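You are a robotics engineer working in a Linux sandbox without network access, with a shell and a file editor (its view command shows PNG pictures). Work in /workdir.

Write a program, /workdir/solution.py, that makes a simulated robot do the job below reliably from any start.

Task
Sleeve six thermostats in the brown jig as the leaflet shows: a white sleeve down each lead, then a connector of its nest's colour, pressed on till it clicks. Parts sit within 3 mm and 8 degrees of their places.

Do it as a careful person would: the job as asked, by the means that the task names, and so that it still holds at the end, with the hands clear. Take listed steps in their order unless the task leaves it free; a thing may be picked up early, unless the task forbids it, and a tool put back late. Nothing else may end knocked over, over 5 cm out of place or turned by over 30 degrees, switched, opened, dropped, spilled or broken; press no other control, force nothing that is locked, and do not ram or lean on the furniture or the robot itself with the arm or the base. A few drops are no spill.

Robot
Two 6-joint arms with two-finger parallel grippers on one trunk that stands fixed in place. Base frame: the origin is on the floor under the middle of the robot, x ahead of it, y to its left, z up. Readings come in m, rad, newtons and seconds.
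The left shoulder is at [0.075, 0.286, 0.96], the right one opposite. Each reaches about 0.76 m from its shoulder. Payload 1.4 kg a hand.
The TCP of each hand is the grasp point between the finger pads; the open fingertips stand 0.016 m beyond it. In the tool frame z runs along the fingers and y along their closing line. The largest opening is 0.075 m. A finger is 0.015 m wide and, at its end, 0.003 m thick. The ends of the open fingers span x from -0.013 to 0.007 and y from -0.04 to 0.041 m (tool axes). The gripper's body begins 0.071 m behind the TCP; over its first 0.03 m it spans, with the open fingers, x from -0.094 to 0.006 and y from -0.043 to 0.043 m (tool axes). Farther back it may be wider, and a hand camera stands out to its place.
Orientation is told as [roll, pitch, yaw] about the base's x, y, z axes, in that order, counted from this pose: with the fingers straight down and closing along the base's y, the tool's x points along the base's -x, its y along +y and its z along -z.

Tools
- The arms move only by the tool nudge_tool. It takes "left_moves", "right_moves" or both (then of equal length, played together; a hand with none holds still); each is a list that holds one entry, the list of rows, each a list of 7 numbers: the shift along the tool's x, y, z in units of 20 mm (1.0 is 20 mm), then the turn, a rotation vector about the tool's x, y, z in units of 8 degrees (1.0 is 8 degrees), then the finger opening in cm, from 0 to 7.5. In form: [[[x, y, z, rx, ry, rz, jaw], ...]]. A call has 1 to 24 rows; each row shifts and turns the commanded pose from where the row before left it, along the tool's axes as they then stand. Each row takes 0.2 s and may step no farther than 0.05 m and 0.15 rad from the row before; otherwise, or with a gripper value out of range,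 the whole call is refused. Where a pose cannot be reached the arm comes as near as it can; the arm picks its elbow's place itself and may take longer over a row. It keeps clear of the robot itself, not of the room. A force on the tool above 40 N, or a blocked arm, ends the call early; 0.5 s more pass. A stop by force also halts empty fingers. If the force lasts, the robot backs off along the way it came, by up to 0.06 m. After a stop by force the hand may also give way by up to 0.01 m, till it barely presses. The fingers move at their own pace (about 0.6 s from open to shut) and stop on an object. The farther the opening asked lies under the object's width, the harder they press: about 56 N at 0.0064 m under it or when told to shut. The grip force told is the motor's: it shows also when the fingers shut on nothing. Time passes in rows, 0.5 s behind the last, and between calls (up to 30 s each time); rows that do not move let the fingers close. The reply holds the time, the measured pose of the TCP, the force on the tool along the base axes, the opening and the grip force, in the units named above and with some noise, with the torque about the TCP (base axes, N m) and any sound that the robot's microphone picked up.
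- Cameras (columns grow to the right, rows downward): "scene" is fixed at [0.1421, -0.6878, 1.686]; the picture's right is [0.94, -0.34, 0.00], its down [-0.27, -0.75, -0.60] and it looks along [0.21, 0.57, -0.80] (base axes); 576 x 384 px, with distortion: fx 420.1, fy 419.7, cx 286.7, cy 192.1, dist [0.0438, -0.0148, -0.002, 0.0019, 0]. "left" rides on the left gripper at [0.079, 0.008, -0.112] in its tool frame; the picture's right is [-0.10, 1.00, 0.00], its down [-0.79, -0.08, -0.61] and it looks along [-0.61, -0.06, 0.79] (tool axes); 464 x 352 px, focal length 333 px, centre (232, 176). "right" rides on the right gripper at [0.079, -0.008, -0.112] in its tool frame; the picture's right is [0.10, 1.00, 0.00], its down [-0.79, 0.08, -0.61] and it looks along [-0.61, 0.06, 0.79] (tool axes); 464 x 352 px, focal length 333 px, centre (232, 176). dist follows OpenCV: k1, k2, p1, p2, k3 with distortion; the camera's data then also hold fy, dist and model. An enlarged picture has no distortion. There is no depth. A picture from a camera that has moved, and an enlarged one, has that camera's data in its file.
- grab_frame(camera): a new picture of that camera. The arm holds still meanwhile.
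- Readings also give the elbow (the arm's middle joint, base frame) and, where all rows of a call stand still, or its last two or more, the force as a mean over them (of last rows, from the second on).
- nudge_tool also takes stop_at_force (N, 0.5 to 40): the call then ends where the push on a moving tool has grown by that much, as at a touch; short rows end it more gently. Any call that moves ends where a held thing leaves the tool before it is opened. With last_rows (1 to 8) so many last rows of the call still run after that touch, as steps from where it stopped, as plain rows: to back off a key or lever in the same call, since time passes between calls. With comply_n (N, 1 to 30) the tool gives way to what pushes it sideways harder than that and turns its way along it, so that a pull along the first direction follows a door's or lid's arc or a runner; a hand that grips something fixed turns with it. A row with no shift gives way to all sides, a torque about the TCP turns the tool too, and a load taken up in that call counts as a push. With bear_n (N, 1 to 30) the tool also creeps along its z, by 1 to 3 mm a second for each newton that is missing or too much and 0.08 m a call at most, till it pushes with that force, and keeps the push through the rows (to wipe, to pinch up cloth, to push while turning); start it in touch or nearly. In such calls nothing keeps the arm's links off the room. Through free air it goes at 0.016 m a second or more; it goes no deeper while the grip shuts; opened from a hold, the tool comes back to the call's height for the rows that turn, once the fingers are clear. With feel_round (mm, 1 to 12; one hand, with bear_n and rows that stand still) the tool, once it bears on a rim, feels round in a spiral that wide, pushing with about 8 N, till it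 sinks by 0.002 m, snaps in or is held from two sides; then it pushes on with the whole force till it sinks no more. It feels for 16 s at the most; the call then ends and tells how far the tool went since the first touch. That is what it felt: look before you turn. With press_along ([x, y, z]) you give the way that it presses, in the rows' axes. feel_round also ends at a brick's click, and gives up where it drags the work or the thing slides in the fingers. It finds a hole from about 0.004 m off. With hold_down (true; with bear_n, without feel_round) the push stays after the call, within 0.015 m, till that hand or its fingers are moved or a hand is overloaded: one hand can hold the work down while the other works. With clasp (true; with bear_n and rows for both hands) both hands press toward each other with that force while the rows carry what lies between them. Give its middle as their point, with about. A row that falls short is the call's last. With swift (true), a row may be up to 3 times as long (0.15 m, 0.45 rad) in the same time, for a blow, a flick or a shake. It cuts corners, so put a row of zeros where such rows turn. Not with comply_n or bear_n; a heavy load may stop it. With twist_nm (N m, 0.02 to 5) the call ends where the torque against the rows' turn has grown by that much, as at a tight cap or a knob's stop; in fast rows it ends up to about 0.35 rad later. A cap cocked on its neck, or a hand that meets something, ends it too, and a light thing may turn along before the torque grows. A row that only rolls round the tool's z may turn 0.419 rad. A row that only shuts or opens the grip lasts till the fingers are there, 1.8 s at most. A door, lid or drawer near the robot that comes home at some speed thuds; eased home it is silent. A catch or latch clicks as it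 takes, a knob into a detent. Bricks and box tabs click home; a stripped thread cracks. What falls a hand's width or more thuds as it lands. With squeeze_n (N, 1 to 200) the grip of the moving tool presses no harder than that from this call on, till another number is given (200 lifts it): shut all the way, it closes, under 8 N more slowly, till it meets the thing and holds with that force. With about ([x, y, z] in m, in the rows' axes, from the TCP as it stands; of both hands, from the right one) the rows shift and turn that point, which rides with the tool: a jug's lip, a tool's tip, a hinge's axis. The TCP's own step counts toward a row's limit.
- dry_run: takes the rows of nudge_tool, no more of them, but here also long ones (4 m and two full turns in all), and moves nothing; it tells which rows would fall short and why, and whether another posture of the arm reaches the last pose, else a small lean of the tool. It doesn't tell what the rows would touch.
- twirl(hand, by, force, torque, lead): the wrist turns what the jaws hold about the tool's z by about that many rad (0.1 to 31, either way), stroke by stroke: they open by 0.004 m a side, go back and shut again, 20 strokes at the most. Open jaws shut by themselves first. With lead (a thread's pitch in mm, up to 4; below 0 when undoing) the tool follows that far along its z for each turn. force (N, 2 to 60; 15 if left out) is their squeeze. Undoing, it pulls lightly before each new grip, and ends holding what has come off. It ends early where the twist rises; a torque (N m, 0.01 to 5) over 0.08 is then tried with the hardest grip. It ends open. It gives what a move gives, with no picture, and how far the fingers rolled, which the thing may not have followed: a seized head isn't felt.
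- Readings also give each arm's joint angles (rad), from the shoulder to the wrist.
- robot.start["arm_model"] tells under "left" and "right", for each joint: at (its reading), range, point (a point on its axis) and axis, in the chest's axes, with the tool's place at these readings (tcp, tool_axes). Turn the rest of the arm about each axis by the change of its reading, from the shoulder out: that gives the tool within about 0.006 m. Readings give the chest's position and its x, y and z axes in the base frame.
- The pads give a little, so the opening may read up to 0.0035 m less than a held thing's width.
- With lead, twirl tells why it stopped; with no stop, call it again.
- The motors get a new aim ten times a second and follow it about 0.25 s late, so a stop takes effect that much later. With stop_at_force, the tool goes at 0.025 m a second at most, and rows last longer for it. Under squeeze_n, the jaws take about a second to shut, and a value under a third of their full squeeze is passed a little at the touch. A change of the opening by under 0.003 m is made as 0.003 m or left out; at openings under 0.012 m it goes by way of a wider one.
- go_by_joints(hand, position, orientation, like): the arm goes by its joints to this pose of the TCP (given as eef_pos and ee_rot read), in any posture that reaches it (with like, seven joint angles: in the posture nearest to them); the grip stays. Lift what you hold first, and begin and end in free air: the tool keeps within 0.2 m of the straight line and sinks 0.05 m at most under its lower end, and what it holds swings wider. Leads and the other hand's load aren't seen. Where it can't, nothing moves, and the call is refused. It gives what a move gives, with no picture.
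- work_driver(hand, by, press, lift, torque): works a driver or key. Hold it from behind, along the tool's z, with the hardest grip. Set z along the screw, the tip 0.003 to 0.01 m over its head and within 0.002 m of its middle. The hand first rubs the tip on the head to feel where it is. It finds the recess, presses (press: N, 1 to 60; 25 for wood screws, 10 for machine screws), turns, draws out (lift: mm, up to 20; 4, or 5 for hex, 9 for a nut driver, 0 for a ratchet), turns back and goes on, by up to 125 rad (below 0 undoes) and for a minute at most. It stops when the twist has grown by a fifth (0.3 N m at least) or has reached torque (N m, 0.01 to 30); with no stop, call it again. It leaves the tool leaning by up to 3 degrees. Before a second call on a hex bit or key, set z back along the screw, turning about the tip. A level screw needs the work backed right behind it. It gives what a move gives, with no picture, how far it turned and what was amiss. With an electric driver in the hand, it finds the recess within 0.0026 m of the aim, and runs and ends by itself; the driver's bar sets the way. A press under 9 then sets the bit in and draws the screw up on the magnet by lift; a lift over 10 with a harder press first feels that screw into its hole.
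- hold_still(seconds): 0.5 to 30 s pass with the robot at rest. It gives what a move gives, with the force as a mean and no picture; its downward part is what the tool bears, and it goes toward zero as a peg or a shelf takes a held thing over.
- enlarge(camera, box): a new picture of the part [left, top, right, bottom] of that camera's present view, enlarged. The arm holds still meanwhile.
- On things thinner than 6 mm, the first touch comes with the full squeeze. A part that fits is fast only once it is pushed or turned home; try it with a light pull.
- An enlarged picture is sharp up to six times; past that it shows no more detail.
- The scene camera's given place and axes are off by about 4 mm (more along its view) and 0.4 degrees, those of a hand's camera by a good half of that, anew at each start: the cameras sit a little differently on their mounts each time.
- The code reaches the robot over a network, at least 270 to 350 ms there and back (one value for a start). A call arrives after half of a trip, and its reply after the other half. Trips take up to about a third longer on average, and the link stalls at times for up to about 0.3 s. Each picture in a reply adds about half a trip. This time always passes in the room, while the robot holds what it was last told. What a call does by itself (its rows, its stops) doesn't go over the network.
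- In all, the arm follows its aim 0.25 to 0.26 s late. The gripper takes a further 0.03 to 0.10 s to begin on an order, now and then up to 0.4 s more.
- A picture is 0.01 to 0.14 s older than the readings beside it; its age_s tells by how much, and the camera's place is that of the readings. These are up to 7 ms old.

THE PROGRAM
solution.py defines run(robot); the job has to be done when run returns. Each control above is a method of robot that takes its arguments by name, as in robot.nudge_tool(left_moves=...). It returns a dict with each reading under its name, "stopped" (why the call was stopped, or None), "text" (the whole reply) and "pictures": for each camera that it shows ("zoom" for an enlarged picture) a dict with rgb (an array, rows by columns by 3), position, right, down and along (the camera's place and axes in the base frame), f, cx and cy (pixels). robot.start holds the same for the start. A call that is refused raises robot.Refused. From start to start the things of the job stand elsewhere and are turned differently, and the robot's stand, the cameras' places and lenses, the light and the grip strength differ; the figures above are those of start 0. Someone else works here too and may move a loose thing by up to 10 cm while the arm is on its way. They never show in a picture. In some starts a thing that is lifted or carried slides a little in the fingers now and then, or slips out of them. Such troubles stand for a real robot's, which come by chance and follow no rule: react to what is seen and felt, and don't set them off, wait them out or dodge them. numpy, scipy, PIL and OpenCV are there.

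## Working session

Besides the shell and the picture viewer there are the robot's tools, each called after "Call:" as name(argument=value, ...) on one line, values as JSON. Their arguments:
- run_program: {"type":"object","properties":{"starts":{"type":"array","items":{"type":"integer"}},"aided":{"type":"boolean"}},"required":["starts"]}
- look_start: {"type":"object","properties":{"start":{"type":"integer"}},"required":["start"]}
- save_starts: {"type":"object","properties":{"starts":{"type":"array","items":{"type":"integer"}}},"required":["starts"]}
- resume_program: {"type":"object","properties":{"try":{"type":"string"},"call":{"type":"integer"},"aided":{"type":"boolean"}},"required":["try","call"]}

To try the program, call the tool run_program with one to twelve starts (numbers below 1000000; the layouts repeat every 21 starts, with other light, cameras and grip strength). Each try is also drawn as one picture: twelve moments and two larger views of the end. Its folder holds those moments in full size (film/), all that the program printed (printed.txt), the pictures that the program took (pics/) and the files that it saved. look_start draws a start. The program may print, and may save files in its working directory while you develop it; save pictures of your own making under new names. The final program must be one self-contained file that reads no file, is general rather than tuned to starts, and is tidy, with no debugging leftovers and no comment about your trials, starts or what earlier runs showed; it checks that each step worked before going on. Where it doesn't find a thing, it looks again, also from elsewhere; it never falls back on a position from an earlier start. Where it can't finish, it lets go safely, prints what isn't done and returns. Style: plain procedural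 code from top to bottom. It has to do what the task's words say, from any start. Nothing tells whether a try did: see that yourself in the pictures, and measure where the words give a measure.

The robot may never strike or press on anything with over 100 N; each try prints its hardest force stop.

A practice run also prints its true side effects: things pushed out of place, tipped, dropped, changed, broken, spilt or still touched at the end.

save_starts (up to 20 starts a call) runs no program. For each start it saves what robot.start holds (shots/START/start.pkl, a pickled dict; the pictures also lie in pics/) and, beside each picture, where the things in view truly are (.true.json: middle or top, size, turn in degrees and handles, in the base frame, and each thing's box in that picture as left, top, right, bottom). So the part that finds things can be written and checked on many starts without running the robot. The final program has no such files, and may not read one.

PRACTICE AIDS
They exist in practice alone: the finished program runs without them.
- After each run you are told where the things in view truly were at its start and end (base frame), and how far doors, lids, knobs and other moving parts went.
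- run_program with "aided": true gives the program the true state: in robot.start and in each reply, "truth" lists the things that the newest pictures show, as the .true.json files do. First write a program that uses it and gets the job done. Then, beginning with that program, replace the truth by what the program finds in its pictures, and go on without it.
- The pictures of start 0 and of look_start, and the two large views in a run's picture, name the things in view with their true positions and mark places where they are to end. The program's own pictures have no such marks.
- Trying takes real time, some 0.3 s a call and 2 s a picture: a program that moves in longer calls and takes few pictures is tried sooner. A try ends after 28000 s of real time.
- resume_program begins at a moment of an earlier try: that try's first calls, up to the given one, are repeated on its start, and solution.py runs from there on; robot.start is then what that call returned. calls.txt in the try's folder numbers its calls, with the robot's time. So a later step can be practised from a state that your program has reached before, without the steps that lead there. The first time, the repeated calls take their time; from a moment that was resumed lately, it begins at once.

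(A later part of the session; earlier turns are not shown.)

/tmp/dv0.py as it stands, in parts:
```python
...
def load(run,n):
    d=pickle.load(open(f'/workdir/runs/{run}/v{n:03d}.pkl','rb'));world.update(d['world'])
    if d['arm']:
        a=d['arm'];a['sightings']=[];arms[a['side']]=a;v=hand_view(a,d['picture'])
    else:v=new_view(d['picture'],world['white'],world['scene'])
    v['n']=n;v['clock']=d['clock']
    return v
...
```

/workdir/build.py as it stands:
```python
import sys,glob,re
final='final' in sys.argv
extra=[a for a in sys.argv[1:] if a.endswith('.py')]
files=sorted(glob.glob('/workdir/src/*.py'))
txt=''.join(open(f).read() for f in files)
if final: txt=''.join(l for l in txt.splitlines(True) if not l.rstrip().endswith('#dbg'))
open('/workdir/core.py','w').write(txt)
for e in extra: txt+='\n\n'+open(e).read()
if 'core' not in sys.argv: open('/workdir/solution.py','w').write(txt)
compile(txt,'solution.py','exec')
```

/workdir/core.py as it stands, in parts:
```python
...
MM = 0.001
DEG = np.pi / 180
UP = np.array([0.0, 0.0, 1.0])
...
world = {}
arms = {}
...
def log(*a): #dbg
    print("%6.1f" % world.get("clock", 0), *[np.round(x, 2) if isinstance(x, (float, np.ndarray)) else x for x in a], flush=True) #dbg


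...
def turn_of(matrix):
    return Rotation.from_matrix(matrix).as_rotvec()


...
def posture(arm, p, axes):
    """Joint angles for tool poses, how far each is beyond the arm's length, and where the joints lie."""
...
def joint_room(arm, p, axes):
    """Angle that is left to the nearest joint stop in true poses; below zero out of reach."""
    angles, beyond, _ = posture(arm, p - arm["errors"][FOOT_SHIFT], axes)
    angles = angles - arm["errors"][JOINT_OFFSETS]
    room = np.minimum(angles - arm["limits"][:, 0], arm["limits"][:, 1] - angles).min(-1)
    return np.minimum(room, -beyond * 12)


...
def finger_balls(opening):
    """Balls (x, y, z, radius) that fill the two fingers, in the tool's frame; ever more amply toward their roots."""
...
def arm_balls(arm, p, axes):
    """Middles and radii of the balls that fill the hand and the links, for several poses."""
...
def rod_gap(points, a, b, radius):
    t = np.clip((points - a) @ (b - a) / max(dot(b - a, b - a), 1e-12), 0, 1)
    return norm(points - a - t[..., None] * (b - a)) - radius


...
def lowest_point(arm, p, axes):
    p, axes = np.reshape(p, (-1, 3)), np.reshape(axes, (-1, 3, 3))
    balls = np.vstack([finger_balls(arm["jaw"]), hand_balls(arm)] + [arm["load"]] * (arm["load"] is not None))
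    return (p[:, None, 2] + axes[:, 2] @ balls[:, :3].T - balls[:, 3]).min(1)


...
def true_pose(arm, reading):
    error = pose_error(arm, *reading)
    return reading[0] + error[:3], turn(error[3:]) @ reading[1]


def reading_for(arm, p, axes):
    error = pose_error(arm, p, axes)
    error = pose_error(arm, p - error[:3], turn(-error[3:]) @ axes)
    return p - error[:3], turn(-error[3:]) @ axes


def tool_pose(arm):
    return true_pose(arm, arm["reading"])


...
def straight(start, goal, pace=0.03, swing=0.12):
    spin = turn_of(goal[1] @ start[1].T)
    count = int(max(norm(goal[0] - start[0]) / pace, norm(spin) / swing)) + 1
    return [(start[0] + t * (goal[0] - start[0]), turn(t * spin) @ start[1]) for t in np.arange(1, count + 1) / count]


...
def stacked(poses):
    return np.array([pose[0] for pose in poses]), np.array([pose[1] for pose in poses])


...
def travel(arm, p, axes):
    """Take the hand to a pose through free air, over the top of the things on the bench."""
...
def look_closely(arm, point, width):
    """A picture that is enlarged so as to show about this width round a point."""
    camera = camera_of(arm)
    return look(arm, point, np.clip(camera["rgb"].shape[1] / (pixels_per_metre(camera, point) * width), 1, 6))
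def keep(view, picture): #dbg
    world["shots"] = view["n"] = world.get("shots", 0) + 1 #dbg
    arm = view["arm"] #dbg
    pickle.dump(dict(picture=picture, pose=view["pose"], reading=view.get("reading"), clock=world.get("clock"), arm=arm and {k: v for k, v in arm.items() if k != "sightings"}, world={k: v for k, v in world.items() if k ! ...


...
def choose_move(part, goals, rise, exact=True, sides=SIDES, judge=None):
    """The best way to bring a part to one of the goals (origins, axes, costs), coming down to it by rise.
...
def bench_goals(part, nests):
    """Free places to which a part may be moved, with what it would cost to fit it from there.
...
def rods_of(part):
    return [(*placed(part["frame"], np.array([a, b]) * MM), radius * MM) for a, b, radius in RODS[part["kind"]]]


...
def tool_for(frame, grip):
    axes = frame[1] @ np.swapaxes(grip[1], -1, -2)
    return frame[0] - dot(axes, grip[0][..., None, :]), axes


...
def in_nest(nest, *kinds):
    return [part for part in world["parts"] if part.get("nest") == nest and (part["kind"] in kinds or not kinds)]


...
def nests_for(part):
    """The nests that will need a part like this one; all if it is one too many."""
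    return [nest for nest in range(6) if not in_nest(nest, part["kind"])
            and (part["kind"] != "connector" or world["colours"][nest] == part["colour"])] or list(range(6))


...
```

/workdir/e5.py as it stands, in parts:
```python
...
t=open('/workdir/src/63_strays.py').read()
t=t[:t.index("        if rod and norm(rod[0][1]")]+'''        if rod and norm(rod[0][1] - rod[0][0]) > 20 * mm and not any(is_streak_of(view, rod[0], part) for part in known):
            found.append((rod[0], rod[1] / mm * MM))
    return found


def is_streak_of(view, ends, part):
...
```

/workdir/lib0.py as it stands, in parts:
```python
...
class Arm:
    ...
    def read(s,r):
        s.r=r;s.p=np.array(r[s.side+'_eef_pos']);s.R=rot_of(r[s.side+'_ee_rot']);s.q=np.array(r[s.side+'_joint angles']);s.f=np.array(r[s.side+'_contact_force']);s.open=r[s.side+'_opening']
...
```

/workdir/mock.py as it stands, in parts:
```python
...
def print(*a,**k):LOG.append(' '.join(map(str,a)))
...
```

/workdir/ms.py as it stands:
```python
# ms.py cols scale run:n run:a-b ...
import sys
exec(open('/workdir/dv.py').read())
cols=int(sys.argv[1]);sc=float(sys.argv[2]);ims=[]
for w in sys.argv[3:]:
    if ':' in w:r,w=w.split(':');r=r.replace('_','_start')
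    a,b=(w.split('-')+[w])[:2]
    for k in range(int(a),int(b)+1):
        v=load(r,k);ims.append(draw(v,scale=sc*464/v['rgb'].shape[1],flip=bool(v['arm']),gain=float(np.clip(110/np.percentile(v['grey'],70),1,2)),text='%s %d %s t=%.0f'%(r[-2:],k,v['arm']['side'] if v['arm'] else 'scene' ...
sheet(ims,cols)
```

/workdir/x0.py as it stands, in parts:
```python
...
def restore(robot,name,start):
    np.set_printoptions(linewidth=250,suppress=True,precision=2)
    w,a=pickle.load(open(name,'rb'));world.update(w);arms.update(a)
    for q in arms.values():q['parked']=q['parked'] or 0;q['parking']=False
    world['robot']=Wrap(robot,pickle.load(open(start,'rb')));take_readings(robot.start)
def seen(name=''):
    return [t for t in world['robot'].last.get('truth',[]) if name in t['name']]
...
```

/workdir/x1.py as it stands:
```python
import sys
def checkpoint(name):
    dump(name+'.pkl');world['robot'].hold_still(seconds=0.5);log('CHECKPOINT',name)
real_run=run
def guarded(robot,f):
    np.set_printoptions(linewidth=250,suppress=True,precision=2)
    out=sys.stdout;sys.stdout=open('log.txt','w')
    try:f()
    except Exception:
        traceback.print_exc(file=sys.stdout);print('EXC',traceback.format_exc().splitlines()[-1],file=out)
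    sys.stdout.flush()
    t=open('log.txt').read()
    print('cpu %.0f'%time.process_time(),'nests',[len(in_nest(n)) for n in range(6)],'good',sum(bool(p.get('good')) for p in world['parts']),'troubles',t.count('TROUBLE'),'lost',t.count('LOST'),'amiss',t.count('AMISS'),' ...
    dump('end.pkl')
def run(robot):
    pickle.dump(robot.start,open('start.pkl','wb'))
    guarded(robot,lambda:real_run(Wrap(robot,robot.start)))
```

```bash
cd /workdir; grep -E "^ *[0-9.]+ (jig|leaflet|holder|true up|mount)" runs/045_start3022/log.txt | head -14 | cut -c1-140; python3 ms.py 4 0.8 045_3022:274-278 280 282 286-293
```

```text
   4.6 mount right [-2.12  2.48  2.39] [ 0.05 -0.59 -0.05  0.61]
  14.1 mount left [-2.49 -0.82  4.67] [-0.03 -0.38  0.03  0.37]
  19.0 jig [ 496.65    3.15 6280.18] 1.0 [1.   0.99 1.   1.   1.   1.  ]
  19.0 holder [  29.91 -255.11    6.  ] 0.96
  19.0 leaflet [ 190.62 -143.23  -14.  ] 8.73
  33.1 true up right 17 True (np.int64(288), np.int64(293))
  37.5 true up right 18 True (np.int64(330), np.int64(356))
  42.6 true up right 19 True (np.int64(182), np.int64(183))
  55.5 true up left 20 True (np.int64(317), np.int64(330))
  61.1 true up left 21 True (np.int64(187), np.int64(187))
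  69.2 true up left 22 True (np.int64(184), np.int64(186))
 994.5 holder 143 [ 0.2  -0.76] 0.7
1073.8 holder 154 [-0.07 -0.4 ] 0.71
1151.6 holder 165 [ 0.07 -0.37] 0.6
```

View /workdir/pics/a.png

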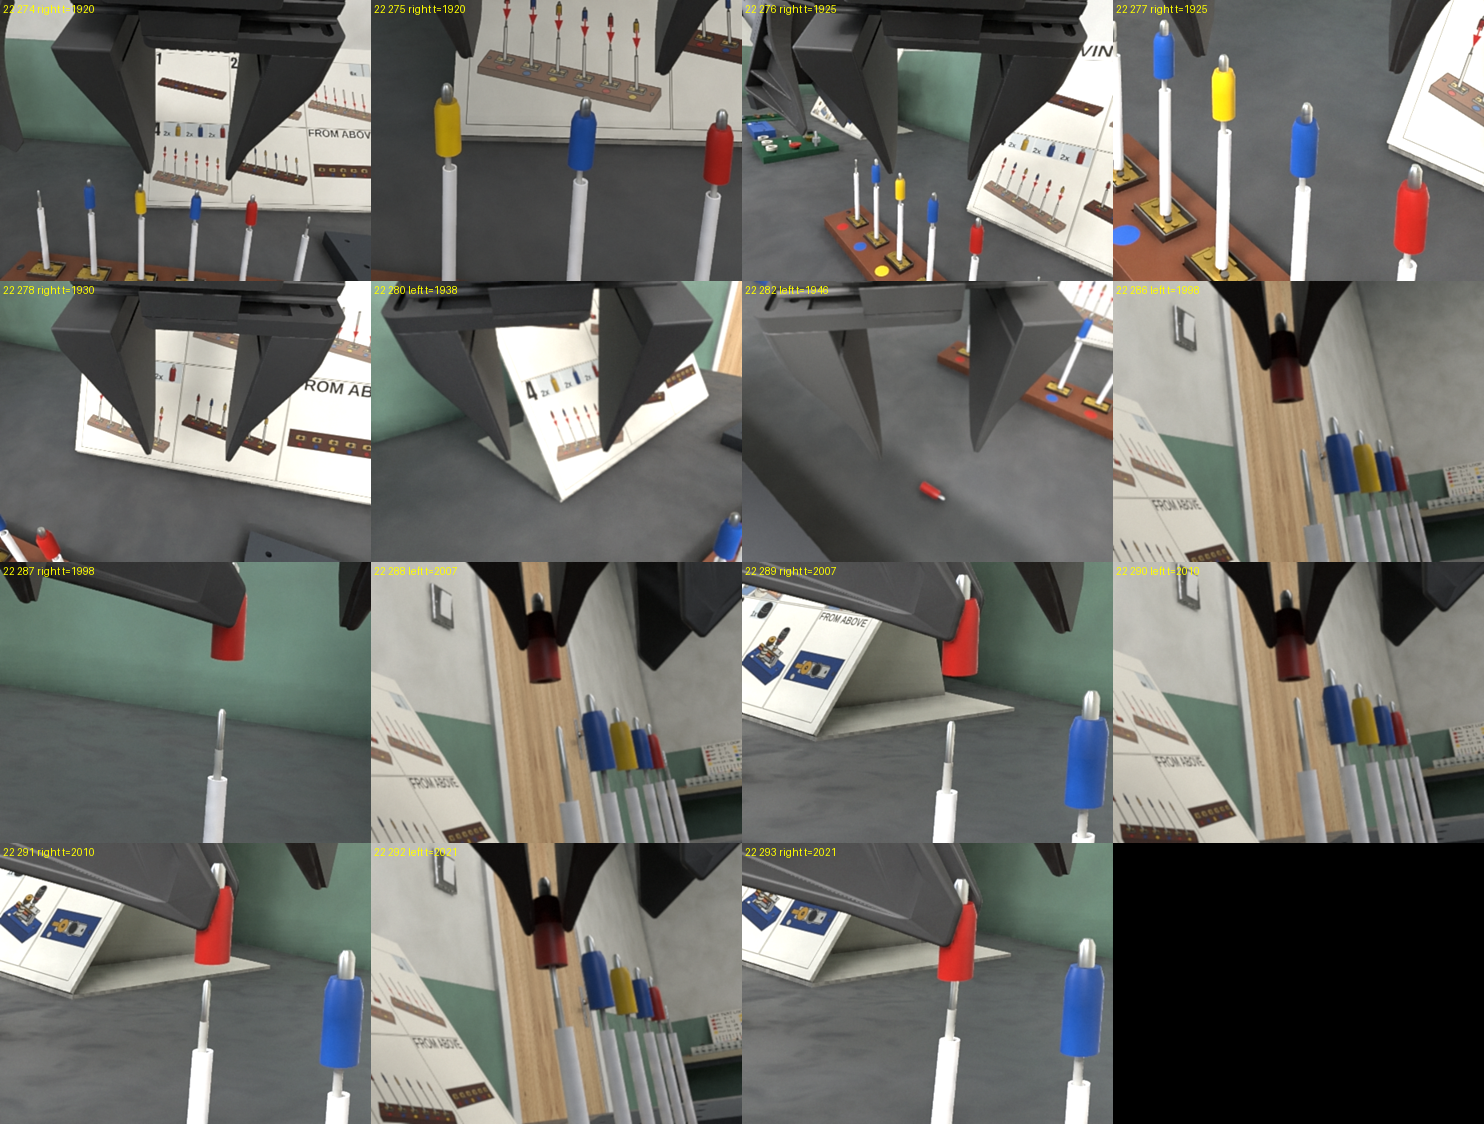

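```bash
cd /workdir; cat > t43.py <<'EOF'
exec(open('/workdir/core.py').read())
np.set_printoptions(linewidth=250,suppress=True,precision=1)
R='runs/045_start3010/'
def L(n):return pickle.load(open(R+'v%03d.pkl'%n,'rb'))
def report_path(arm,poses,name):
    p,ax=stacked(poses)
    out=[]
    for n in (0,1,2):
        parts=world['parts'];boxes=world['boxes'];world['parts']=in_nest(n)
        f=finger_balls(arm['jaw']);
        if arm['load'] is not None:f=np.vstack([f,arm['load']])
        tips=p[:,None]+f[:,:3]@ax.transpose(0,2,1);m,r=arm_balls(arm,p,ax)
        pts=np.concatenate([tips,m],1);rad=np.r_[f[:,3],r]
        g=np.min([rod_gap(pts,*rod) for q in in_nest(n) for rod in rods_of(q)],0)-rad
        i,j=np.unravel_index(g.argmin(),g.shape);out.append('n%d %.0fmm@%d/%d ball %d'%(n,g.min()/MM,i,len(p),j-len(f)))
        world['parts']=parts
    print(name,out,'room',(joint_room(arm,p,ax).min()/DEG).round(1))
def fake_follow(arm,poses,within):
    dense=[tool_pose(arm)]
    for q in poses:dense+=straight(dense[-1],q,0.005,0.02)
    report_path(arm,dense,'%s rows %d'%(arm['side'],len(poses)))
    if SHOW:
        for q in [tool_pose(arm)]+poses:print('    ',q[0]/MM,posture(arm,*q)[0]/DEG,'low %.0f'%(lowest_point(arm,*q)[0]/MM))
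    arm['reading']=arm['aim']=reading_for(arm,*poses[-1])
follow=fake_follow;SHOW=False
def state(n,other):
    v=L(n);world.update(v['world']);arms[v['arm']['side']]=dict(v['arm'])
    if other:o=L(other)['arm'];arms[o['side']]=dict(o)
def toolat(n):
    v=L(n);return true_pose(v['arm'],v['arm']['reading'])
state(264,262);print('left watch',tool_pose(arms['left'])[0]/MM);report_path(arms['left'],[tool_pose(arms['left'])],'left still')
for n in (265,267,269,271,273):
    try:
        if L(n)['arm']['side']=='right':print(n);travel(arms['right'],*toolat(n))
    except Trouble as e:print(e)
left=arms['left'];state(274,0);part=[q for q in world['parts'] if q.get('held')][0]
move=choose_move(part,bench_goals(part,nests_for(part)),0.02);print('aside',move['frame'][0]/MM)
p,ax=tool_for(move['frame'],part['grip']);travel(arms['right'],p+12*MM*UP,ax)
r=arms['right'];state(275,0);arms['right']['reading']=r['reading'];print(275);travel(arms['right'],*toolat(275))
state(279,0);print(280);travel(arms['right'],*toolat(280))
state(281,0);print(282);travel(arms['right'],*toolat(282))
state(283,0);print(284);travel(arms['right'],*toolat(284))
arms['left']['jaw']=0.05;print(285);travel(arms['left'],*toolat(285))
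EOF
python3 build.py core; python3 t43.py
```

```text
left watch [406.6 -87.9 925.8]
left still ['n0 131mm@0/1 ball -107', 'n1 157mm@0/1 ball -107', 'n2 192mm@0/1 ball -107'] room 31.0
265
right rows 17 ['n0 171mm@0/108 ball -113', 'n1 130mm@6/108 ball -113', 'n2 92mm@14/108 ball -113'] room 24.5
267
right rows 17 ['n0 349mm@32/108 ball 26', 'n1 306mm@33/108 ball 26', 'n2 266mm@34/108 ball 26'] room 24.5
269
right rows 12 ['n0 401mm@72/73 ball 34', 'n1 363mm@72/73 ball 34', 'n2 319mm@0/73 ball -23'] room 19.7
271
right rows 12 ['n0 401mm@0/73 ball 34', 'n1 363mm@0/73 ball 34', 'n2 323mm@72/73 ball -23'] room 19.7
273
right rows 14 ['n0 394mm@70/87 ball 26', 'n1 351mm@69/87 ball 26', 'n2 308mm@68/87 ball 26'] room 27.9
right rows 7 ['n0 367mm@25/26 ball 26', 'n1 320mm@25/26 ball 26', 'n2 274mm@25/26 ball 26'] room 27.9
aside [ 258.3 -111.1  747.5]
left rows 25 ['n0 131mm@0/170 ball -107', 'n1 157mm@0/170 ball -107', 'n2 192mm@0/170 ball -107'] room 29.5
right rows 22 ['n0 103mm@108/146 ball -1', 'n1 65mm@104/146 ball -1', 'n2 33mm@98/146 ball -1'] room 22.2
right rows 8 ['n0 116mm@29/30 ball 15', 'n1 109mm@29/30 ball 15', 'n2 118mm@29/30 ball 14'] room 22.2
275
right rows 21 ['n0 103mm@57/135 ball -113', 'n1 68mm@62/135 ball -113', 'n2 36mm@67/135 ball -113'] room 22.2
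280
right rows 28 ['n0 57mm@140/183 ball -50', 'n1 31mm@139/183 ball -98', 'n2 12mm@131/183 ball -108'] room 5.8
right rows 2 ['n0 169mm@3/4 ball 26', 'n1 177mm@3/4 ball 26', 'n2 195mm@3/4 ball 26'] room 28.8
282
right rows 14 ['n0 164mm@87/88 ball 12', 'n1 174mm@17/88 ball 26', 'n2 183mm@25/88 ball 26'] room 10.3
right rows 6 ['n0 141mm@19/27 ball 12', 'n1 154mm@26/27 ball 0', 'n2 172mm@26/27 ball 0'] room 6.4
284
right rows 21 ['n0 88mm@62/123 ball 12', 'n1 79mm@88/123 ball -71', 'n2 42mm@110/123 ball -9'] room 6.0
right rows 3 ['n0 135mm@9/10 ball -9', 'n1 88mm@9/10 ball -9', 'n2 40mm@9/10 ball -9'] room 19.5
285
left rows 34 ['n0 65mm@188/210 ball -114', 'n1 55mm@196/210 ball -114', 'n2 49mm@205/210 ball -114'] room 24.2
left rows 2 ['n0 83mm@4/5 ball -107', 'n1 55mm@4/5 ball -107', 'n2 45mm@4/5 ball -108'] room 24.2
```

```bash
cd /workdir; sed -i 's/^state(279,0);print(280);travel(arms\[.right.\],\*toolat(280))/state(279,0);print(280);SHOW=True;travel(arms["right"],*toolat(280));SHOW=False/' t43.py; python3 t43.py | sed -n '/^280/,/^282/p'
```

```text
280
right rows 28 ['n0 57mm@140/183 ball -50', 'n1 31mm@139/183 ball -98', 'n2 12mm@131/183 ball -108'] room 5.8
     [ 150.7 -549.8  776.5] [-68.3  61.5  65.6  93.    1.8 -17.2] low 758
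     [ 150.7 -549.8  795.9] [-68.3  58.8  66.   95.4   1.8 -17.2] low 777
     [ 150.7 -549.8  815.3] [-68.3  56.3  65.9  98.    1.8 -17.2] low 797
     [ 150.7 -549.8  834.7] [-68.3  49.2  70.6  95.4   1.7 -17.1] low 817
     [ 150.7 -549.8  854.1] [-68.3  42.4  74.5  93.3   1.6 -17. ] low 836
     [ 150.7 -549.8  873.5] [-68.2  35.9  77.6  91.7   1.5 -16.9] low 855
     [ 150.7 -549.8  892.9] [-68.1  29.7  80.   90.5   1.4 -16.7] low 875
     [ 172.5 -544.8  892. ] [-62.9  29.5  80.   89.8   1.1 -19.3] low 874
     [ 194.1 -537.9  891.2] [-57.7  29.4  79.9  89.1   0.9 -21.9] low 873
     [ 215.5 -529.1  890.4] [-52.4  29.2  79.9  88.4   0.6 -24.4] low 872
     [ 236.5 -518.5  889.7] [-47.2  29.1  79.8  87.8   0.3 -27. ] low 872
     [ 256.9 -505.9  889. ] [-42.   28.9  79.8  87.1   0.1 -29.6] low 871
     [ 276.5 -491.4  888.4] [-36.7  28.8  79.8  86.4  -0.2 -32.1] low 871
     [ 295.2 -475.   887.9] [-31.5  28.6  79.8  85.7  -0.4 -34.7] low 870
     [ 312.7 -456.7  887.5] [-26.3  28.4  79.9  85.   -0.6 -37.3] low 870
     [ 329.  -436.7  887.1] [-21.1  28.2  79.9  84.3  -0.9 -39.9] low 869
     [ 343.7 -414.9  886.9] [-15.9  28.   79.9  83.5  -1.1 -42.5] low 869
     [ 356.7 -391.5  886.7] [-10.7  27.8  80.   82.8  -1.4 -45. ] low 869
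     [ 367.8 -366.5  886.6] [ -5.4  27.5  80.1  82.1  -1.6 -47.6] low 869
     [ 376.8 -340.2  886.6] [ -0.2  27.3  80.2  81.4  -1.8 -50.2] low 869
     [ 383.6 -312.7  886.8] [  5.   27.1  80.3  80.6  -2.1 -52.8] low 869
     [ 388.  -284.2  887. ] [ 10.2  26.8  80.4  79.9  -2.3 -55.4] low 870
     [ 389.9 -254.9  887.3] [ 15.5  26.6  80.5  79.1  -2.5 -57.9] low 870
     [ 389.  -225.   887.7] [ 20.7  26.3  80.7  78.4  -2.8 -60.5] low 871
     [ 385.4 -194.8  888.2] [ 25.9  26.   80.8  77.6  -3.  -63.1] low 871
     [ 379.  -164.5  888.9] [ 31.2  25.7  81.   76.9  -3.2 -65.6] low 872
     [ 369.6 -134.5  889.6] [ 36.4  25.4  81.2  76.1  -3.4 -68.2] low 873
     [ 357.3 -104.9  890.4] [ 41.7  25.2  81.3  75.4  -3.6 -70.7] low 874
     [342.1 -76.1 891.4] [ 46.9  24.9  81.5  74.6  -3.9 -73.3] low 875
right rows 2 ['n0 169mm@3/4 ball 26', 'n1 177mm@3/4 ball 26', 'n2 195mm@3/4 ball 26'] room 28.8
     [342.1 -76.1 891.4] [ 46.9  24.9  81.5  74.6  -3.9 -73.3] low 875
     [342.1 -76.1 891.4] [ 46.9  24.9  81.5  74.6  -3.9 -73.3] low 875
     [342.1 -76.1 884.6] [ 46.9  25.3  82.5  73.2  -3.9 -73.3] low 868
282
```

```bash
cd /workdir; cat > x8.py <<'EOF'
def run(robot):
    R='/workdir/runs/045_start3010/'
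    L=lambda n:pickle.load(open(R+'v%03d.pkl'%n,'rb'))
    restore(robot,R+'end.pkl',R+'start.pkl')
    v=L(279);world.update(v['world']);arms['right'].update(v['arm']);arms['left'].update(parked=0.9,jaw=0.05,load=None);take_readings(robot.start)
    for q in arms.values():q['hemmed_in']=0;q['aim']=q['reading']
    real=world['robot'].r.nudge_tool
    def job():
        def see():
            look_closely(None,world['jig'][0],0.45);log([(t['name'][:6],t['centre'],t['tilt']) for t in seen('thermostat')])
        see()
        arm=arms['right'];arm['jaw']=0.03;g=L(280)['arm']
        global take_readings
        old=take_readings
        def tr(reply):
            old(reply);log('reading',arm['reading'][0]/MM,'aim',arm['aim'][0]/MM,'true',tool_pose(arm)[0]/MM,turn_of(arm['reading'][1]@arm['aim'][1].T)/DEG)
        take_readings=tr
        travel(arm,*true_pose(g,g['reading']))
        see()
    guarded(robot,job)
EOF
python3 build.py x0.py x1.py x8.py
```

```text
(no output)
```

Call:
resume_program(try="045_start3010", call=1080, aided=true)

```text
start 3010: the program ran to its end; ended at 1878 s after 6 calls; force stops 0; side effects: none; picture: runs/046_start3010/film.png
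truly, at the start (base frame, m): stiff-lead thermostat middle [0.29, -0.164, 0.787], turned 11.0 degrees; short sleeve middle [0.264, -0.495, 0.777], turned -135.0 degrees; stiff-lead thermostat middle [0.537, -0.147, 0.787], turned 94.0 degrees; short sleeve middle [0.235, -0.525, 0.777], turned -135.0 degrees; stiff-lead thermostat middle [0.456, -0.055, 0.787], turned 6.0 degrees; short sleeve middle [0.205, -0.554, 0.777], turned -135.0 degrees; stiff-lead thermostat middle [0.583, -0.271, 0.787], turned 112.0 degrees; short sleeve middle [0.296, -0.526, 0.777], turned -135.0 degrees; stiff-lead thermostat middle [0.64, -0.006, 0.787], turned 114.0 degrees; short sleeve middle [0.266, -0.556, 0.777], turned -135.0 degrees; stiff-lead thermostat middle [0.516, 0.013, 0.787], turned 106.0 degrees; short sleeve middle [0.236, -0.585, 0.777], turned -135.0 degrees; red connector middle [0.434, -0.234, 0.759], turned -176.0 degrees; yellow connector middle [0.389, -0.37, 0.745], turned -105.0 degrees; blue connector middle [0.219, -0.298, 0.745], turned 141.0 degrees; red connector middle [0.462, -0.418, 0.745], turned 27.0 degrees
truly, at the end (base frame, m): stiff-lead thermostat middle [0.328, -0.358, 0.796], turned -135.0 degrees; short sleeve middle [0.368, -0.264, 0.756], turned -134.0 degrees; stiff-lead thermostat middle [0.463, -0.223, 0.796], turned -136.0 degrees; short sleeve middle [0.361, -0.325, 0.791], turned -123.0 degrees; stiff-lead thermostat middle [0.361, -0.325, 0.796], turned -136.0 degrees; short sleeve middle [0.328, -0.358, 0.791], turned -98.0 degrees; stiff-lead thermostat middle [0.364, -0.261, 0.755], turned -134.0 degrees; short sleeve middle [0.462, -0.218, 0.762], turned -29.0 degrees; stiff-lead thermostat middle [0.293, -0.392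, 0.796], turned -136.0 degrees; short sleeve middle [0.293, -0.392, 0.791], turned -53.0 degrees; stiff-lead thermostat middle [0.463, -0.216, 0.76], turned 51.0 degrees; short sleeve middle [0.464, -0.224, 0.791], turned -110.0 degrees; red connector middle [0.463, -0.223, 0.845], turned 164.0 degrees; blue connector middle [0.271, -0.105, 0.744], turned 119.0 degrees; yellow connector middle [0.33, -0.227, 0.75], turned -100.0 degrees; blue connector middle [0.494, -0.178, 0.755], turned 139.0 degrees
cpu 1 nests [3, 3, 3, 2, 3, 2] good 16 troubles 0 lost 0 amiss 0 clock 1877 aside 0
```

```bash
cd /workdir && ls && wc -l src/* && cut -c1-220 runs/046_start3010/log.txt | head -80
```

```text
a1.py
a2.py
a3.py
a4.py
a5.py
a6.py
b1.py
b2.py
base.py
build.py
c1.py
c2.py
c3.py
c4.py
c5.py
c6.py
c7.py
c8.py
cam.py
core.py
dv.py
e1.py
e2.py
e3.py
e4.py
e5.py
e50.py
e6.py
e7.py
e8.py
e9.py
ed.py
ev.sh
feat.npy
gh.py
gh2.py
kin.py
layouts.pkl
lg.sh
lib0.py
lr.sh
mk.sh
mk_layouts.py
mock.py
mock_extra.py
mocklog
mont.py
ms.py
p1.py
p2.py
p3.py
pics
runs
sh.py
shots
solution.py
solution_dev040.py
solution_dev045.py
src
src_bak1
src_bak2
src_bak3
src_bak4
src_bak5
src_bak6
src_bak7
start0
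t1.py
t10.py
t11.py
t12.py
t13.py
t2.py
t20.py
t21.py
t22.pkl
t22.py
t23.py
t24.pkl
t24.py
t25.py
t26.py
t27.py
t28.py
t29.py
t3.py
t30.py
t31.py
t32.py
t33.py
t34.py
t4.py
t40.py
t41.py
t42.py
t43.py
t5.py
t6.py
t7.py
t8.py
t9.py
tr.py
tt.sh
x0.py
x1.py
x5.py
x6.py
x7.py
x8.py
    38 src/00_head.py
    61 src/10_geom.py
    71 src/20_kin.py
   124 src/25_room.py
   253 src/30_move.py
   178 src/40_see.py
   171 src/50_bench.py
   237 src/60_parts.py
   342 src/62_survey.py
   206 src/63_strays.py
   419 src/65_plan.py
   204 src/70_handle.py
   356 src/75_fit.py
   106 src/80_start.py
   234 src/90_job.py
  3000 total
1863.9 [('stiff-', [0.328, -0.358, 0.796], 0), ('stiff-', [0.463, -0.223, 0.796], 0), ('stiff-', [0.361, -0.325, 0.796], 0), ('stiff-', [0.395, -0.291, 0.796], 0), ('stiff-', [0.293, -0.392, 0.796], 0), ('stiff-', [0.429
1870.2 reading [ 389.7 -232.6  792.2] aim [342.57 -71.93 889.65] true [ 389.77 -233.89  795.47] [-10.15  -2.04 -40.  ]
1873.1 reading [345.5 -84.3 770.1] aim [342.57 -71.93 889.65] true [347.22 -89.7  772.63] [-9.77 -3.31 -0.39]
1875.8 reading [341.4 -69.8 888.7] aim [341.35 -70.43 889.66] true [340.94 -73.99 890.47] [-0.34  0.01  0.27]
1877.2 reading [341.8 -71.9 884.4] aim [342.54 -71.9  882.8 ] true [341.32 -76.11 886.17] [ 0.16 -0.04  0.07]
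1877.2 [('stiff-', [0.328, -0.358, 0.796], 0), ('stiff-', [0.463, -0.223, 0.796], 0), ('stiff-', [0.361, -0.325, 0.796], 0), ('stiff-', [0.364, -0.261, 0.755], 95), ('stiff-', [0.293, -0.392, 0.796], 0), ('stiff-', [0.46
```

```bash
cd /workdir && cat src/25_room.py src/30_move.py
```

```text
# ---------------------------------------------------------------- keeping clear

# The robot itself keeps the links of one arm this much farther from the other arm than their size asks.
LINK_MARGIN = 0.03
PARKING_SWINGS = (0.9, 1.6)


def parked_pose(arm, swing):
    return pose_at(arm, [np.sign(arm["base"][1]) * swing, -0.5, 1.9, 1.2, 0, 0])


def finger_balls(opening):
    """Balls (x, y, z, radius) that fill the two fingers, in the tool's frame; ever more amply toward their roots."""
    balls = []
    for z, ample in ((14.5, 1), (11, 1), (6, 1.05), (0, 1.15), (-7, 1.3), (-15, 1.4), (-24, 1.45), (-34, 1.45), (-46, 1.45), (-60, 1.4)):
        thick = 2.7 + 0.23 * (16 - z)
        back = -6 - 1.1 * (16 - z) + 0.7 * thick
        for x in np.linspace(7 - thick / 2, back, int((7 - back) / max(thick, 4.5)) + 2):
            balls += [(x, s * (opening / MM + thick) / 2, z, ample * thick / 2) for s in (-1, 1)]
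    return np.array(balls) * MM


def hand_balls(arm):
    balls = [(x, y, -86, 19) for x in (-8, -32, -56, -80) for y in (-32, -11, 11, 32)]
    balls += [(-44, 0, z, 34) for z in (-115, -145, -175)]
    beside = arm["mount"][0][1] / MM
    balls += [(x, beside, -124, 9) for x in (0, 11, 22, 33, 44, 55, 66)] + [(85, beside, -121, 21)]
    return np.array(balls) * MM


def arm_balls(arm, p, axes):
    """Middles and radii of the balls that fill the hand and the links, for several poses."""
    hand = hand_balls(arm)
    joints = posture(arm, p, axes)[2]
    links = [joints["wrist"] + 0.05 * joints["pivot"], joints["wrist"]]
    links += [joints["knuckle"] + t * (joints["elbow"] - joints["knuckle"]) for t in (0, 0.25, 0.5, 0.75, 1)]
    links += [(joints["elbow"] + joints["shoulder"]) / 2]
    middles = np.concatenate([p[:, None] + hand[:, :3] @ axes.transpose(0, 2, 1), np.stack(links, 1)], 1)
    return middles, np.r_[hand[:, 3], np.array([50, 38, 48, 42, 42, 42, 55, 45]) * MM]


def box_gap(points, frame, low, high):
    inside = local(frame, points)
    out = np.maximum(np.array(low) - inside, inside - np.array(high))
    return norm(np.maximum(out, 0)) + np.minimum(out.max(-1), 0)


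def rod_gap(points, a, b, radius):
    t = np.clip((points - a) @ (b - a) / max(dot(b - a, b - a), 1e-12), 0, 1)
    return norm(points - a - t[..., None] * (b - a)) - radius


def room_gap(points, spare=()):
    """Distance from points to the bench and to what stands on it, but for the parts to be spared."""
    gap = points[..., 2] - TABLE
    for box in world["boxes"]:
        gap = np.minimum(gap, box_gap(points, *box))
    low = points[..., 2] < TABLE + 0.2
    some, least = points[low], gap[low]
    for part in world["parts"]:
        if not part.get("held") and not any(part is other for other in spare):
            if len(some) and norm(flat(some - part["frame"][0])).min() < 0.15:
                for rod in rods_of(part):
                    least = np.minimum(least, rod_gap(some, *rod))
    gap[low] = least
    return gap


def clearance(arm, p, axes, opening, spare=(), alone=False):
    """Free room round the fingers with their load, and round the rest of the arm, for several poses.

    With alone, the other arm is taken to be parked.
    """
    p, axes = np.reshape(p, (-1, 3)), np.reshape(axes, (-1, 3, 3))
    fingers = finger_balls(opening)
    if arm["load"] is not None:
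        fingers = np.vstack([fingers, arm["load"]])
    tips = p[:, None] + fingers[:, :3] @ axes.transpose(0, 2, 1)
    middles, radii = arm_balls(arm, p, axes)
    near = (room_gap(tips, spare) - fingers[:, 3]).min(1)
    far = (room_gap(middles, spare) - radii).min(1)
    # The robot keeps clear of its own body by its readings.
    as_read = middles - arm["errors"][FOOT_SHIFT]
    body = np.min([box_gap(as_read, *box) for box in ROBOT_BODY], 0) - radii - 3 * MM
    own = rod_gap(as_read[:, :-3], arm["base"] - 0.07 * UP, arm["base"], 0.055) - radii[:-3]
    shoulder, elbow = (posture(arm, p, axes)[2][name][:, None] for name in ("shoulder", "elbow"))
    for t in (0.3, 0.55, 0.8):
        hand = norm(middles[:, :-8] - shoulder - t * (elbow - shoulder)) - radii[:-8] - 0.04
        far = np.minimum(far, hand.min(1))
    far = np.min([far, body.min(1), own.min(1)], 0)
    other = other_arm(arm)
    if not alone:
        return near, np.minimum(far, arms_gap(arm, p, axes, opening, other, tool_pose(other)) - 0.01)
    close = norm(flat(p - other["base"])) < 0.45
    if close.any():
        gap = arms_gap(arm, p[close], axes[close], opening, other, parked_pose(other, PARKING_SWINGS[-1]))
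        far[close] = np.minimum(far[close], gap - 0.02)
    return near, far


def arms_gap(arm, p, axes, opening, other, other_pose):
    def balls(which, at, turned, jaw):
        middles, radii = arm_balls(which, at, turned)
        fingers = np.array([(x, s * (jaw / MM / 2 + 6), z, r) for s in (-1, 1)
                            for x, z, r in ((0, 4, 14), (-14, -22, 24), (-12, -52, 22), (-46, -46, 24), (-80, -62, 20))]) * MM
        tips = at[:, None] + fingers[:, :3] @ turned.transpose(0, 2, 1)
        radii[-6:] += LINK_MARGIN
        return np.concatenate([middles, tips], 1), np.r_[radii, fingers[:, 3]]

    mine, my_radii = balls(arm, np.reshape(p, (-1, 3)), np.reshape(axes, (-1, 3, 3)), opening)
    theirs, their_radii = balls(other, other_pose[0][None], other_pose[1][None], other["jaw"])
    return (norm(mine[:, :, None] - theirs[0]) - my_radii[:, None] - their_radii).min((1, 2))


def lowest_point(arm, p, axes):
    p, axes = np.reshape(p, (-1, 3)), np.reshape(axes, (-1, 3, 3))
    balls = np.vstack([finger_balls(arm["jaw"]), hand_balls(arm)] + [arm["load"]] * (arm["load"] is not None))
    return (p[:, None, 2] + axes[:, 2] @ balls[:, :3].T - balls[:, 3]).min(1)


def other_arm(arm):
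    return arms["left" if arm["side"] == "right" else "right"]


# ---------------------------------------------------------------- moving

# Spread of what makes the true hand differ from its reading: joint offsets, sag of the
# joints under the arm's weight, and the shift and tilt of the arm's foot.
ERROR_SPREAD = np.r_[np.full(6, 1.5 * DEG), np.full(4, 2.0 * DEG), np.full(3, 8 * MM), np.full(2, 0.3 * DEG)]
JOINT_OFFSETS, FOOT_SHIFT = slice(0, 6), slice(10, 13)
SWING_PLAY = 0.15 * DEG
CRUISE = TABLE + 0.135
PAD_GIVE = 3.5 * MM


def error_basis(arm, p, axes):
    """Shift and turn of the hand (6 rows) for each kind of error (columns)."""
    joints = posture(arm, p, axes)[2]
    across = joints["across"]
    hinges = [(UP, arm["base"]), (across, joints["shoulder"]), (across, joints["elbow"]), (across, joints["knuckle"]),
              (joints["pivot"], joints["wrist"]), (axes[:, 2], joints["wrist"])]
    columns = [np.r_[np.cross(axis, p - at), axis] for axis, at in hinges]
    weight = joints["wrist"] + 0.05 * axes[:, 2]
    columns += [columns[i] * dot(np.cross(weight - hinges[i][1], -UP), hinges[i][0]) / lever
                for i, lever in ((1, 0.5), (2, 0.4), (3, 0.2), (4, 0.2))]
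    columns += [np.r_[e, 0, 0, 0] for e in np.eye(3)]
    columns += [np.r_[np.cross(e, p - arm["base"]), e] for e in np.eye(3)[:2]]
    return np.array(columns).T


def pose_error(arm, p, axes):
    basis = error_basis(arm, p, axes)
    return basis @ arm["errors"] + basis[:, 0] * arm["slack"]


def follow_swing(arm, p, axes):
    """The arm trails its first motor by the play of the gear."""
    swing = heading(p + axes @ arm["wrist"] - arm["base"])
    arm["slack"] = np.clip(arm["slack"] - wrap(swing - arm.get("swing", swing)), -SWING_PLAY, SWING_PLAY)
    arm["swing"] = swing


def learn_errors(arm, reading, tool, information):
    """Fit the arm's errors to all the times that its camera saw where the hand truly was; the newest counts most."""
    basis = error_basis(arm, *reading)
    error = np.r_[tool[0] - reading[0], turn_of(tool[1] @ reading[1].T)] - basis[:, 0] * arm["slack"]
    to_camera = np.eye(6)
    to_camera[:3, 3:] = np.cross(np.eye(3), tool[1] @ arm["mount"][0]).T
    doubt = np.linalg.inv(to_camera.T @ information @ to_camera + np.diag(np.repeat([400.0, 4.0], 3)))
    arm["sightings"] = arm["sightings"][-40:] + [(basis, error, doubt)]
    total, pull = np.diag(1 / ERROR_SPREAD ** 2), np.zeros(len(ERROR_SPREAD))
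    for age, (basis, error, doubt) in enumerate(reversed(arm["sightings"])):
        weight = np.linalg.inv(doubt + np.diag(np.repeat([0.5 * MM, 0.15 * DEG], 3) ** 2) * (1 + age))
        total, pull = total + basis.T @ weight @ basis, pull + basis.T @ weight @ error
    arm["errors"] = np.linalg.solve(total, pull)


def true_pose(arm, reading):
    error = pose_error(arm, *reading)
    return reading[0] + error[:3], turn(error[3:]) @ reading[1]


def reading_for(arm, p, axes):
    error = pose_error(arm, p, axes)
    error = pose_error(arm, p - error[:3], turn(-error[3:]) @ axes)
    return p - error[:3], turn(-error[3:]) @ axes


def tool_pose(arm):
    return true_pose(arm, arm["reading"])


def take_readings(reply):
    world["clock"] = reply["clock"]
    for side, arm in arms.items():
        arm["reading"] = (np.array(reply[side + "_eef_pos"]),
                          Rotation.from_euler("xyz", reply[side + "_ee_rot"]).as_matrix() @ TOOL_DOWN)
        follow_swing(arm, *arm["reading"])
        arm["opening"] = reply[side + "_opening"]
        arm["force"] = np.array(reply[side + "_contact_force"])


def play(arm, poses, rest=0, **options):
    """Send the commanded pose through these poses, told as readings. Returns the last reply."""
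    rows = []
    for p, axes in poses:
        rows.append([*local(arm["aim"], p) / 0.02, *turn_of(arm["aim"][1].T @ axes) / (8 * DEG), arm["jaw"] * 100])
        arm["aim"] = (p, axes)
    for p, axes in poses[:-2]:
        follow_swing(arm, p, axes)
    rows += [[0, 0, 0, 0, 0, 0, arm["jaw"] * 100]] * rest
    for first in range(0, len(rows), 24):
        moves = {arm["side"] + "_moves": [np.array(rows[first:first + 24], float).tolist()]}
        try:
            reply = world["robot"].nudge_tool(**moves, **options)
        except world["robot"].Refused as refusal:
            arm["aim"] = arm["reading"]
            raise Trouble("a move was refused: %s" % refusal) from None
        take_readings(reply)
        if reply["stopped"]:
            log("STOPPED", arm["side"], reply["stopped"], arm["force"]) #dbg
            arm["aim"] = arm["reading"]
            break
    if arm["load"] is not None and (arm["opening"] < arm["width"] - PAD_GIVE or "left the tool" in reply["text"]):
        arm["load"] = None
        raise Trouble("a part slipped out of the %s hand" % arm["side"])
    return reply


def straight(start, goal, pace=0.03, swing=0.12):
    spin = turn_of(goal[1] @ start[1].T)
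    count = int(max(norm(goal[0] - start[0]) / pace, norm(spin) / swing)) + 1
    return [(start[0] + t * (goal[0] - start[0]), turn(t * spin) @ start[1]) for t in np.arange(1, count + 1) / count]


def by_joints(arm, start, goal):
    shift = arm["errors"][FOOT_SHIFT]
    first, last = (posture(arm, p - shift, axes)[0] for p, axes in (start, goal))
    count = 2
    while True:
        poses = [pose_at(arm, first + t * (last - first)) for t in np.linspace(0, 1, count + 1)]
        poses = [(p + shift, axes) for p, axes in poses]
        excess = max(max(norm(b[0] - a[0]) / 0.04, norm(turn_of(b[1] @ a[1].T)) / 0.14) for a, b in zip(poses, poses[1:]))
        if excess <= 1:
            return poses[1:]
        count = int(count * excess) + 1


def stacked(poses):
    return np.array([pose[0] for pose in poses]), np.array([pose[1] for pose in poses])


def way_up(arm, pose, height):
    """Poses from this one on till all of the hand is above the height: straight up, then drawn in, leant and turned if the
    joints need that. None if the hand cannot get so high."""
    p, axes = pose
    out, least = unit(flat(p - arm["base"])), min(0.06, joint_room(arm, p, axes) - 0.001)
    for twists in ([0], [-30, -15, -7, 7, 15, 30]):
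        choices = np.array(combinations(np.arange(0, 0.21, 0.02), np.arange(-30, 41, 10) * DEG, np.array(twists) * DEG))
        pulls, leans, twists = choices[:, np.argsort((1, 0.1, 0.1) @ abs(choices), kind="stable")]
        turned = turn(np.outer(leans, np.cross(out, UP))) @ turn(np.outer(twists, UP)) @ axes
        points = p - np.outer(pulls, out)
        points[:, 2] += np.maximum(height - lowest_point(arm, points, turned), 0)
        good = np.flatnonzero(joint_room(arm, points, turned) > least)
        if len(good):
            upright = straight(pose, (flat(p) + points[good[0], 2] * UP, axes), 0.02)
            poses = [pose] + upright[:np.cumprod(joint_room(arm, *stacked(upright)) > least).sum()]
            return poses + straight(poses[-1], (points[good[0]], turned[good[0]]), 0.02)
    return None


def way_is_free(arm, poses, tight):
    """The way must keep its distance, less of it if tight; it may be about as close to things as its two ends are."""
    p, axes = stacked(poses)
    p, axes = np.vstack([p, (p[1:] + p[:-1]) / 2]), np.vstack([axes, axes[1:]])
    ends = [0, len(poses) - 1]
    room = joint_room(arm, p, axes)
    if room.min() < min(0.02, room[ends].min() - (0.03 if tight else 0.001)):
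        return False
    wanted, slack = ((1 * MM, 3 * MM), 4 * MM) if tight else ((6 * MM, 10 * MM), 1 * MM)
    return all(gaps.min() > min(least, gaps[ends].min() - slack) for gaps, least in zip(clearance(arm, p, axes, arm["jaw"]), wanted))


def find_way(arm, goal, tight=False):
    """The legs of a free way, each a list of poses; None if there is no such way."""
    start = tool_pose(arm)
    if norm(goal[0] - start[0]) < 0.07 and norm(turn_of(goal[1] @ start[1].T)) < 0.5:
        if way_is_free(arm, [start] + straight(start, goal, 0.01), False):
            return [straight(start, goal)]
    swings = [posture(arm, *pose)[0][0] for pose in (start, goal)]
    tucked = [[], [pose_at(arm, [np.mean(swings), 0.1, 1.5, 1.0, 0, 0])],
              [pose_at(arm, [swing, -0.4, 1.8, 1.0, 0, 0]) for swing in swings]]
    for between in tucked:
        for height in (CRUISE, CRUISE + 0.04, CRUISE + 0.1):
            up, down = way_up(arm, start, height), way_up(arm, goal, height)
            if up is None or down is None:
                continue
            stops = [up[-1]] + between + [down[-1]]
            middle = sum((by_joints(arm, a, b) for a, b in zip(stops, stops[1:])), [])
            if lowest_point(arm, *stacked(middle)).min() > CRUISE - 0.012 and way_is_free(arm, up + middle + down[::-1], tight):
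                return [up[1:] + middle] + [down[-2::-1]] * int(norm(down[-1][0] - goal[0]) > 5 * MM)
    return None


def follow(arm, poses, within):
    """Go through poses and come to rest near the last one."""
    start, goal = tool_pose(arm), poses[-1]
    for _ in range(4):
        arm["aim"] = arm["reading"]
        readings = [arm["aim"]]
        for pose in poses:
            readings += straight(readings[-1], reading_for(arm, *pose), 0.048, 0.148)
        reply = play(arm, readings[1:-1] + straight(readings[-2], readings[-1], 0.008, 0.05), 1)
        if reply["stopped"]:
            raise Trouble("the %s arm was stopped on its way" % arm["side"])
        here, poses, barred = tool_pose(arm), [goal], "robot's body" in reply["text"]
        if norm(goal[0] - here[0]) < within and norm(turn_of(goal[1] @ here[1].T)) < 2 * DEG:
            return
        if barred and norm(goal[0] - here[0]) > 0.03:
            break
    log("off goal", arm["side"], (goal[0] - here[0]) / MM, turn_of(goal[1] @ here[1].T) / DEG) #dbg
    if norm(goal[0] - here[0]) > 2 * within:
        if barred and norm(here[0] - start[0]) < 0.03:
            # A hand that is caught at the robot's own body gets free by moving away from it.
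            arm["aim"] = arm["reading"]
            step(arm, 12 * MM * unit(flat(here[0] - arm["base"])), rest=1)
        raise Trouble("the %s arm did not get to its goal" % arm["side"])


def travel(arm, p, axes):
    """Take the hand to a pose through free air, over the top of the things on the bench."""
    other = other_arm(arm)
    may_yield = not arm["parking"] and other["load"] is None
    for swing in [None] + [swing for swing in PARKING_SWINGS if may_yield and swing > other["parked"]]:
        if swing:
            park(other, swing)
        last_try = not may_yield or other["parked"] >= PARKING_SWINGS[-1]
        if arms_gap(arm, p, axes, arm["jaw"], other, tool_pose(other))[0] > (0.012 if last_try else 0.025):
            legs = find_way(arm, (p, axes)) or (last_try or other["parked"]) and find_way(arm, (p, axes), True)
            if legs:
                arm.update(parked=0, hemmed_in=0)
                for leg in legs:
                    follow(arm, leg, 4 * MM if len(legs) > 1 else 10 * MM)
                return
    arm["hemmed_in"] += 1
    here = tool_pose(arm)
    if arm["hemmed_in"] > 1 and lowest_point(arm, *here)[0] < CRUISE - 0.01:
        # A hand that time after time finds no way out goes up as it came down, however close that is.
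        follow(arm, (way_up(arm, here, CRUISE) or [here, (here[0] + 0.03 * UP, here[1])])[1:], 10 * MM)
    raise Trouble("no free way for the %s arm" % arm["side"])


def park(arm, swing=PARKING_SWINGS[0]):
    """Fold the arm up to its own side, out of the way of the other one and of the scene camera."""
    if arm["parked"] == swing:
        return
    arm["parking"] = True
    try:
        travel(arm, *parked_pose(arm, swing))
    finally:
        arm["parking"] = False
    arm["parked"] = swing


def step(arm, shift=np.zeros(3), spin=np.zeros(3), about=None, pace=0.01, rest=0, **options):
    """Shift the commanded pose, and turn it about a point."""
    p, axes = arm["aim"]
    lever = np.zeros(3) if about is None else tool_pose(arm)[0] - about
    goal = (p + shift + turn(spin) @ lever - lever, turn(spin) @ axes)
    return play(arm, straight(arm["aim"], goal, pace), rest, **options)


def set_jaw(arm, opening, **options):
    arm["jaw"] = opening
    return play(arm, [], 1, **options)
```

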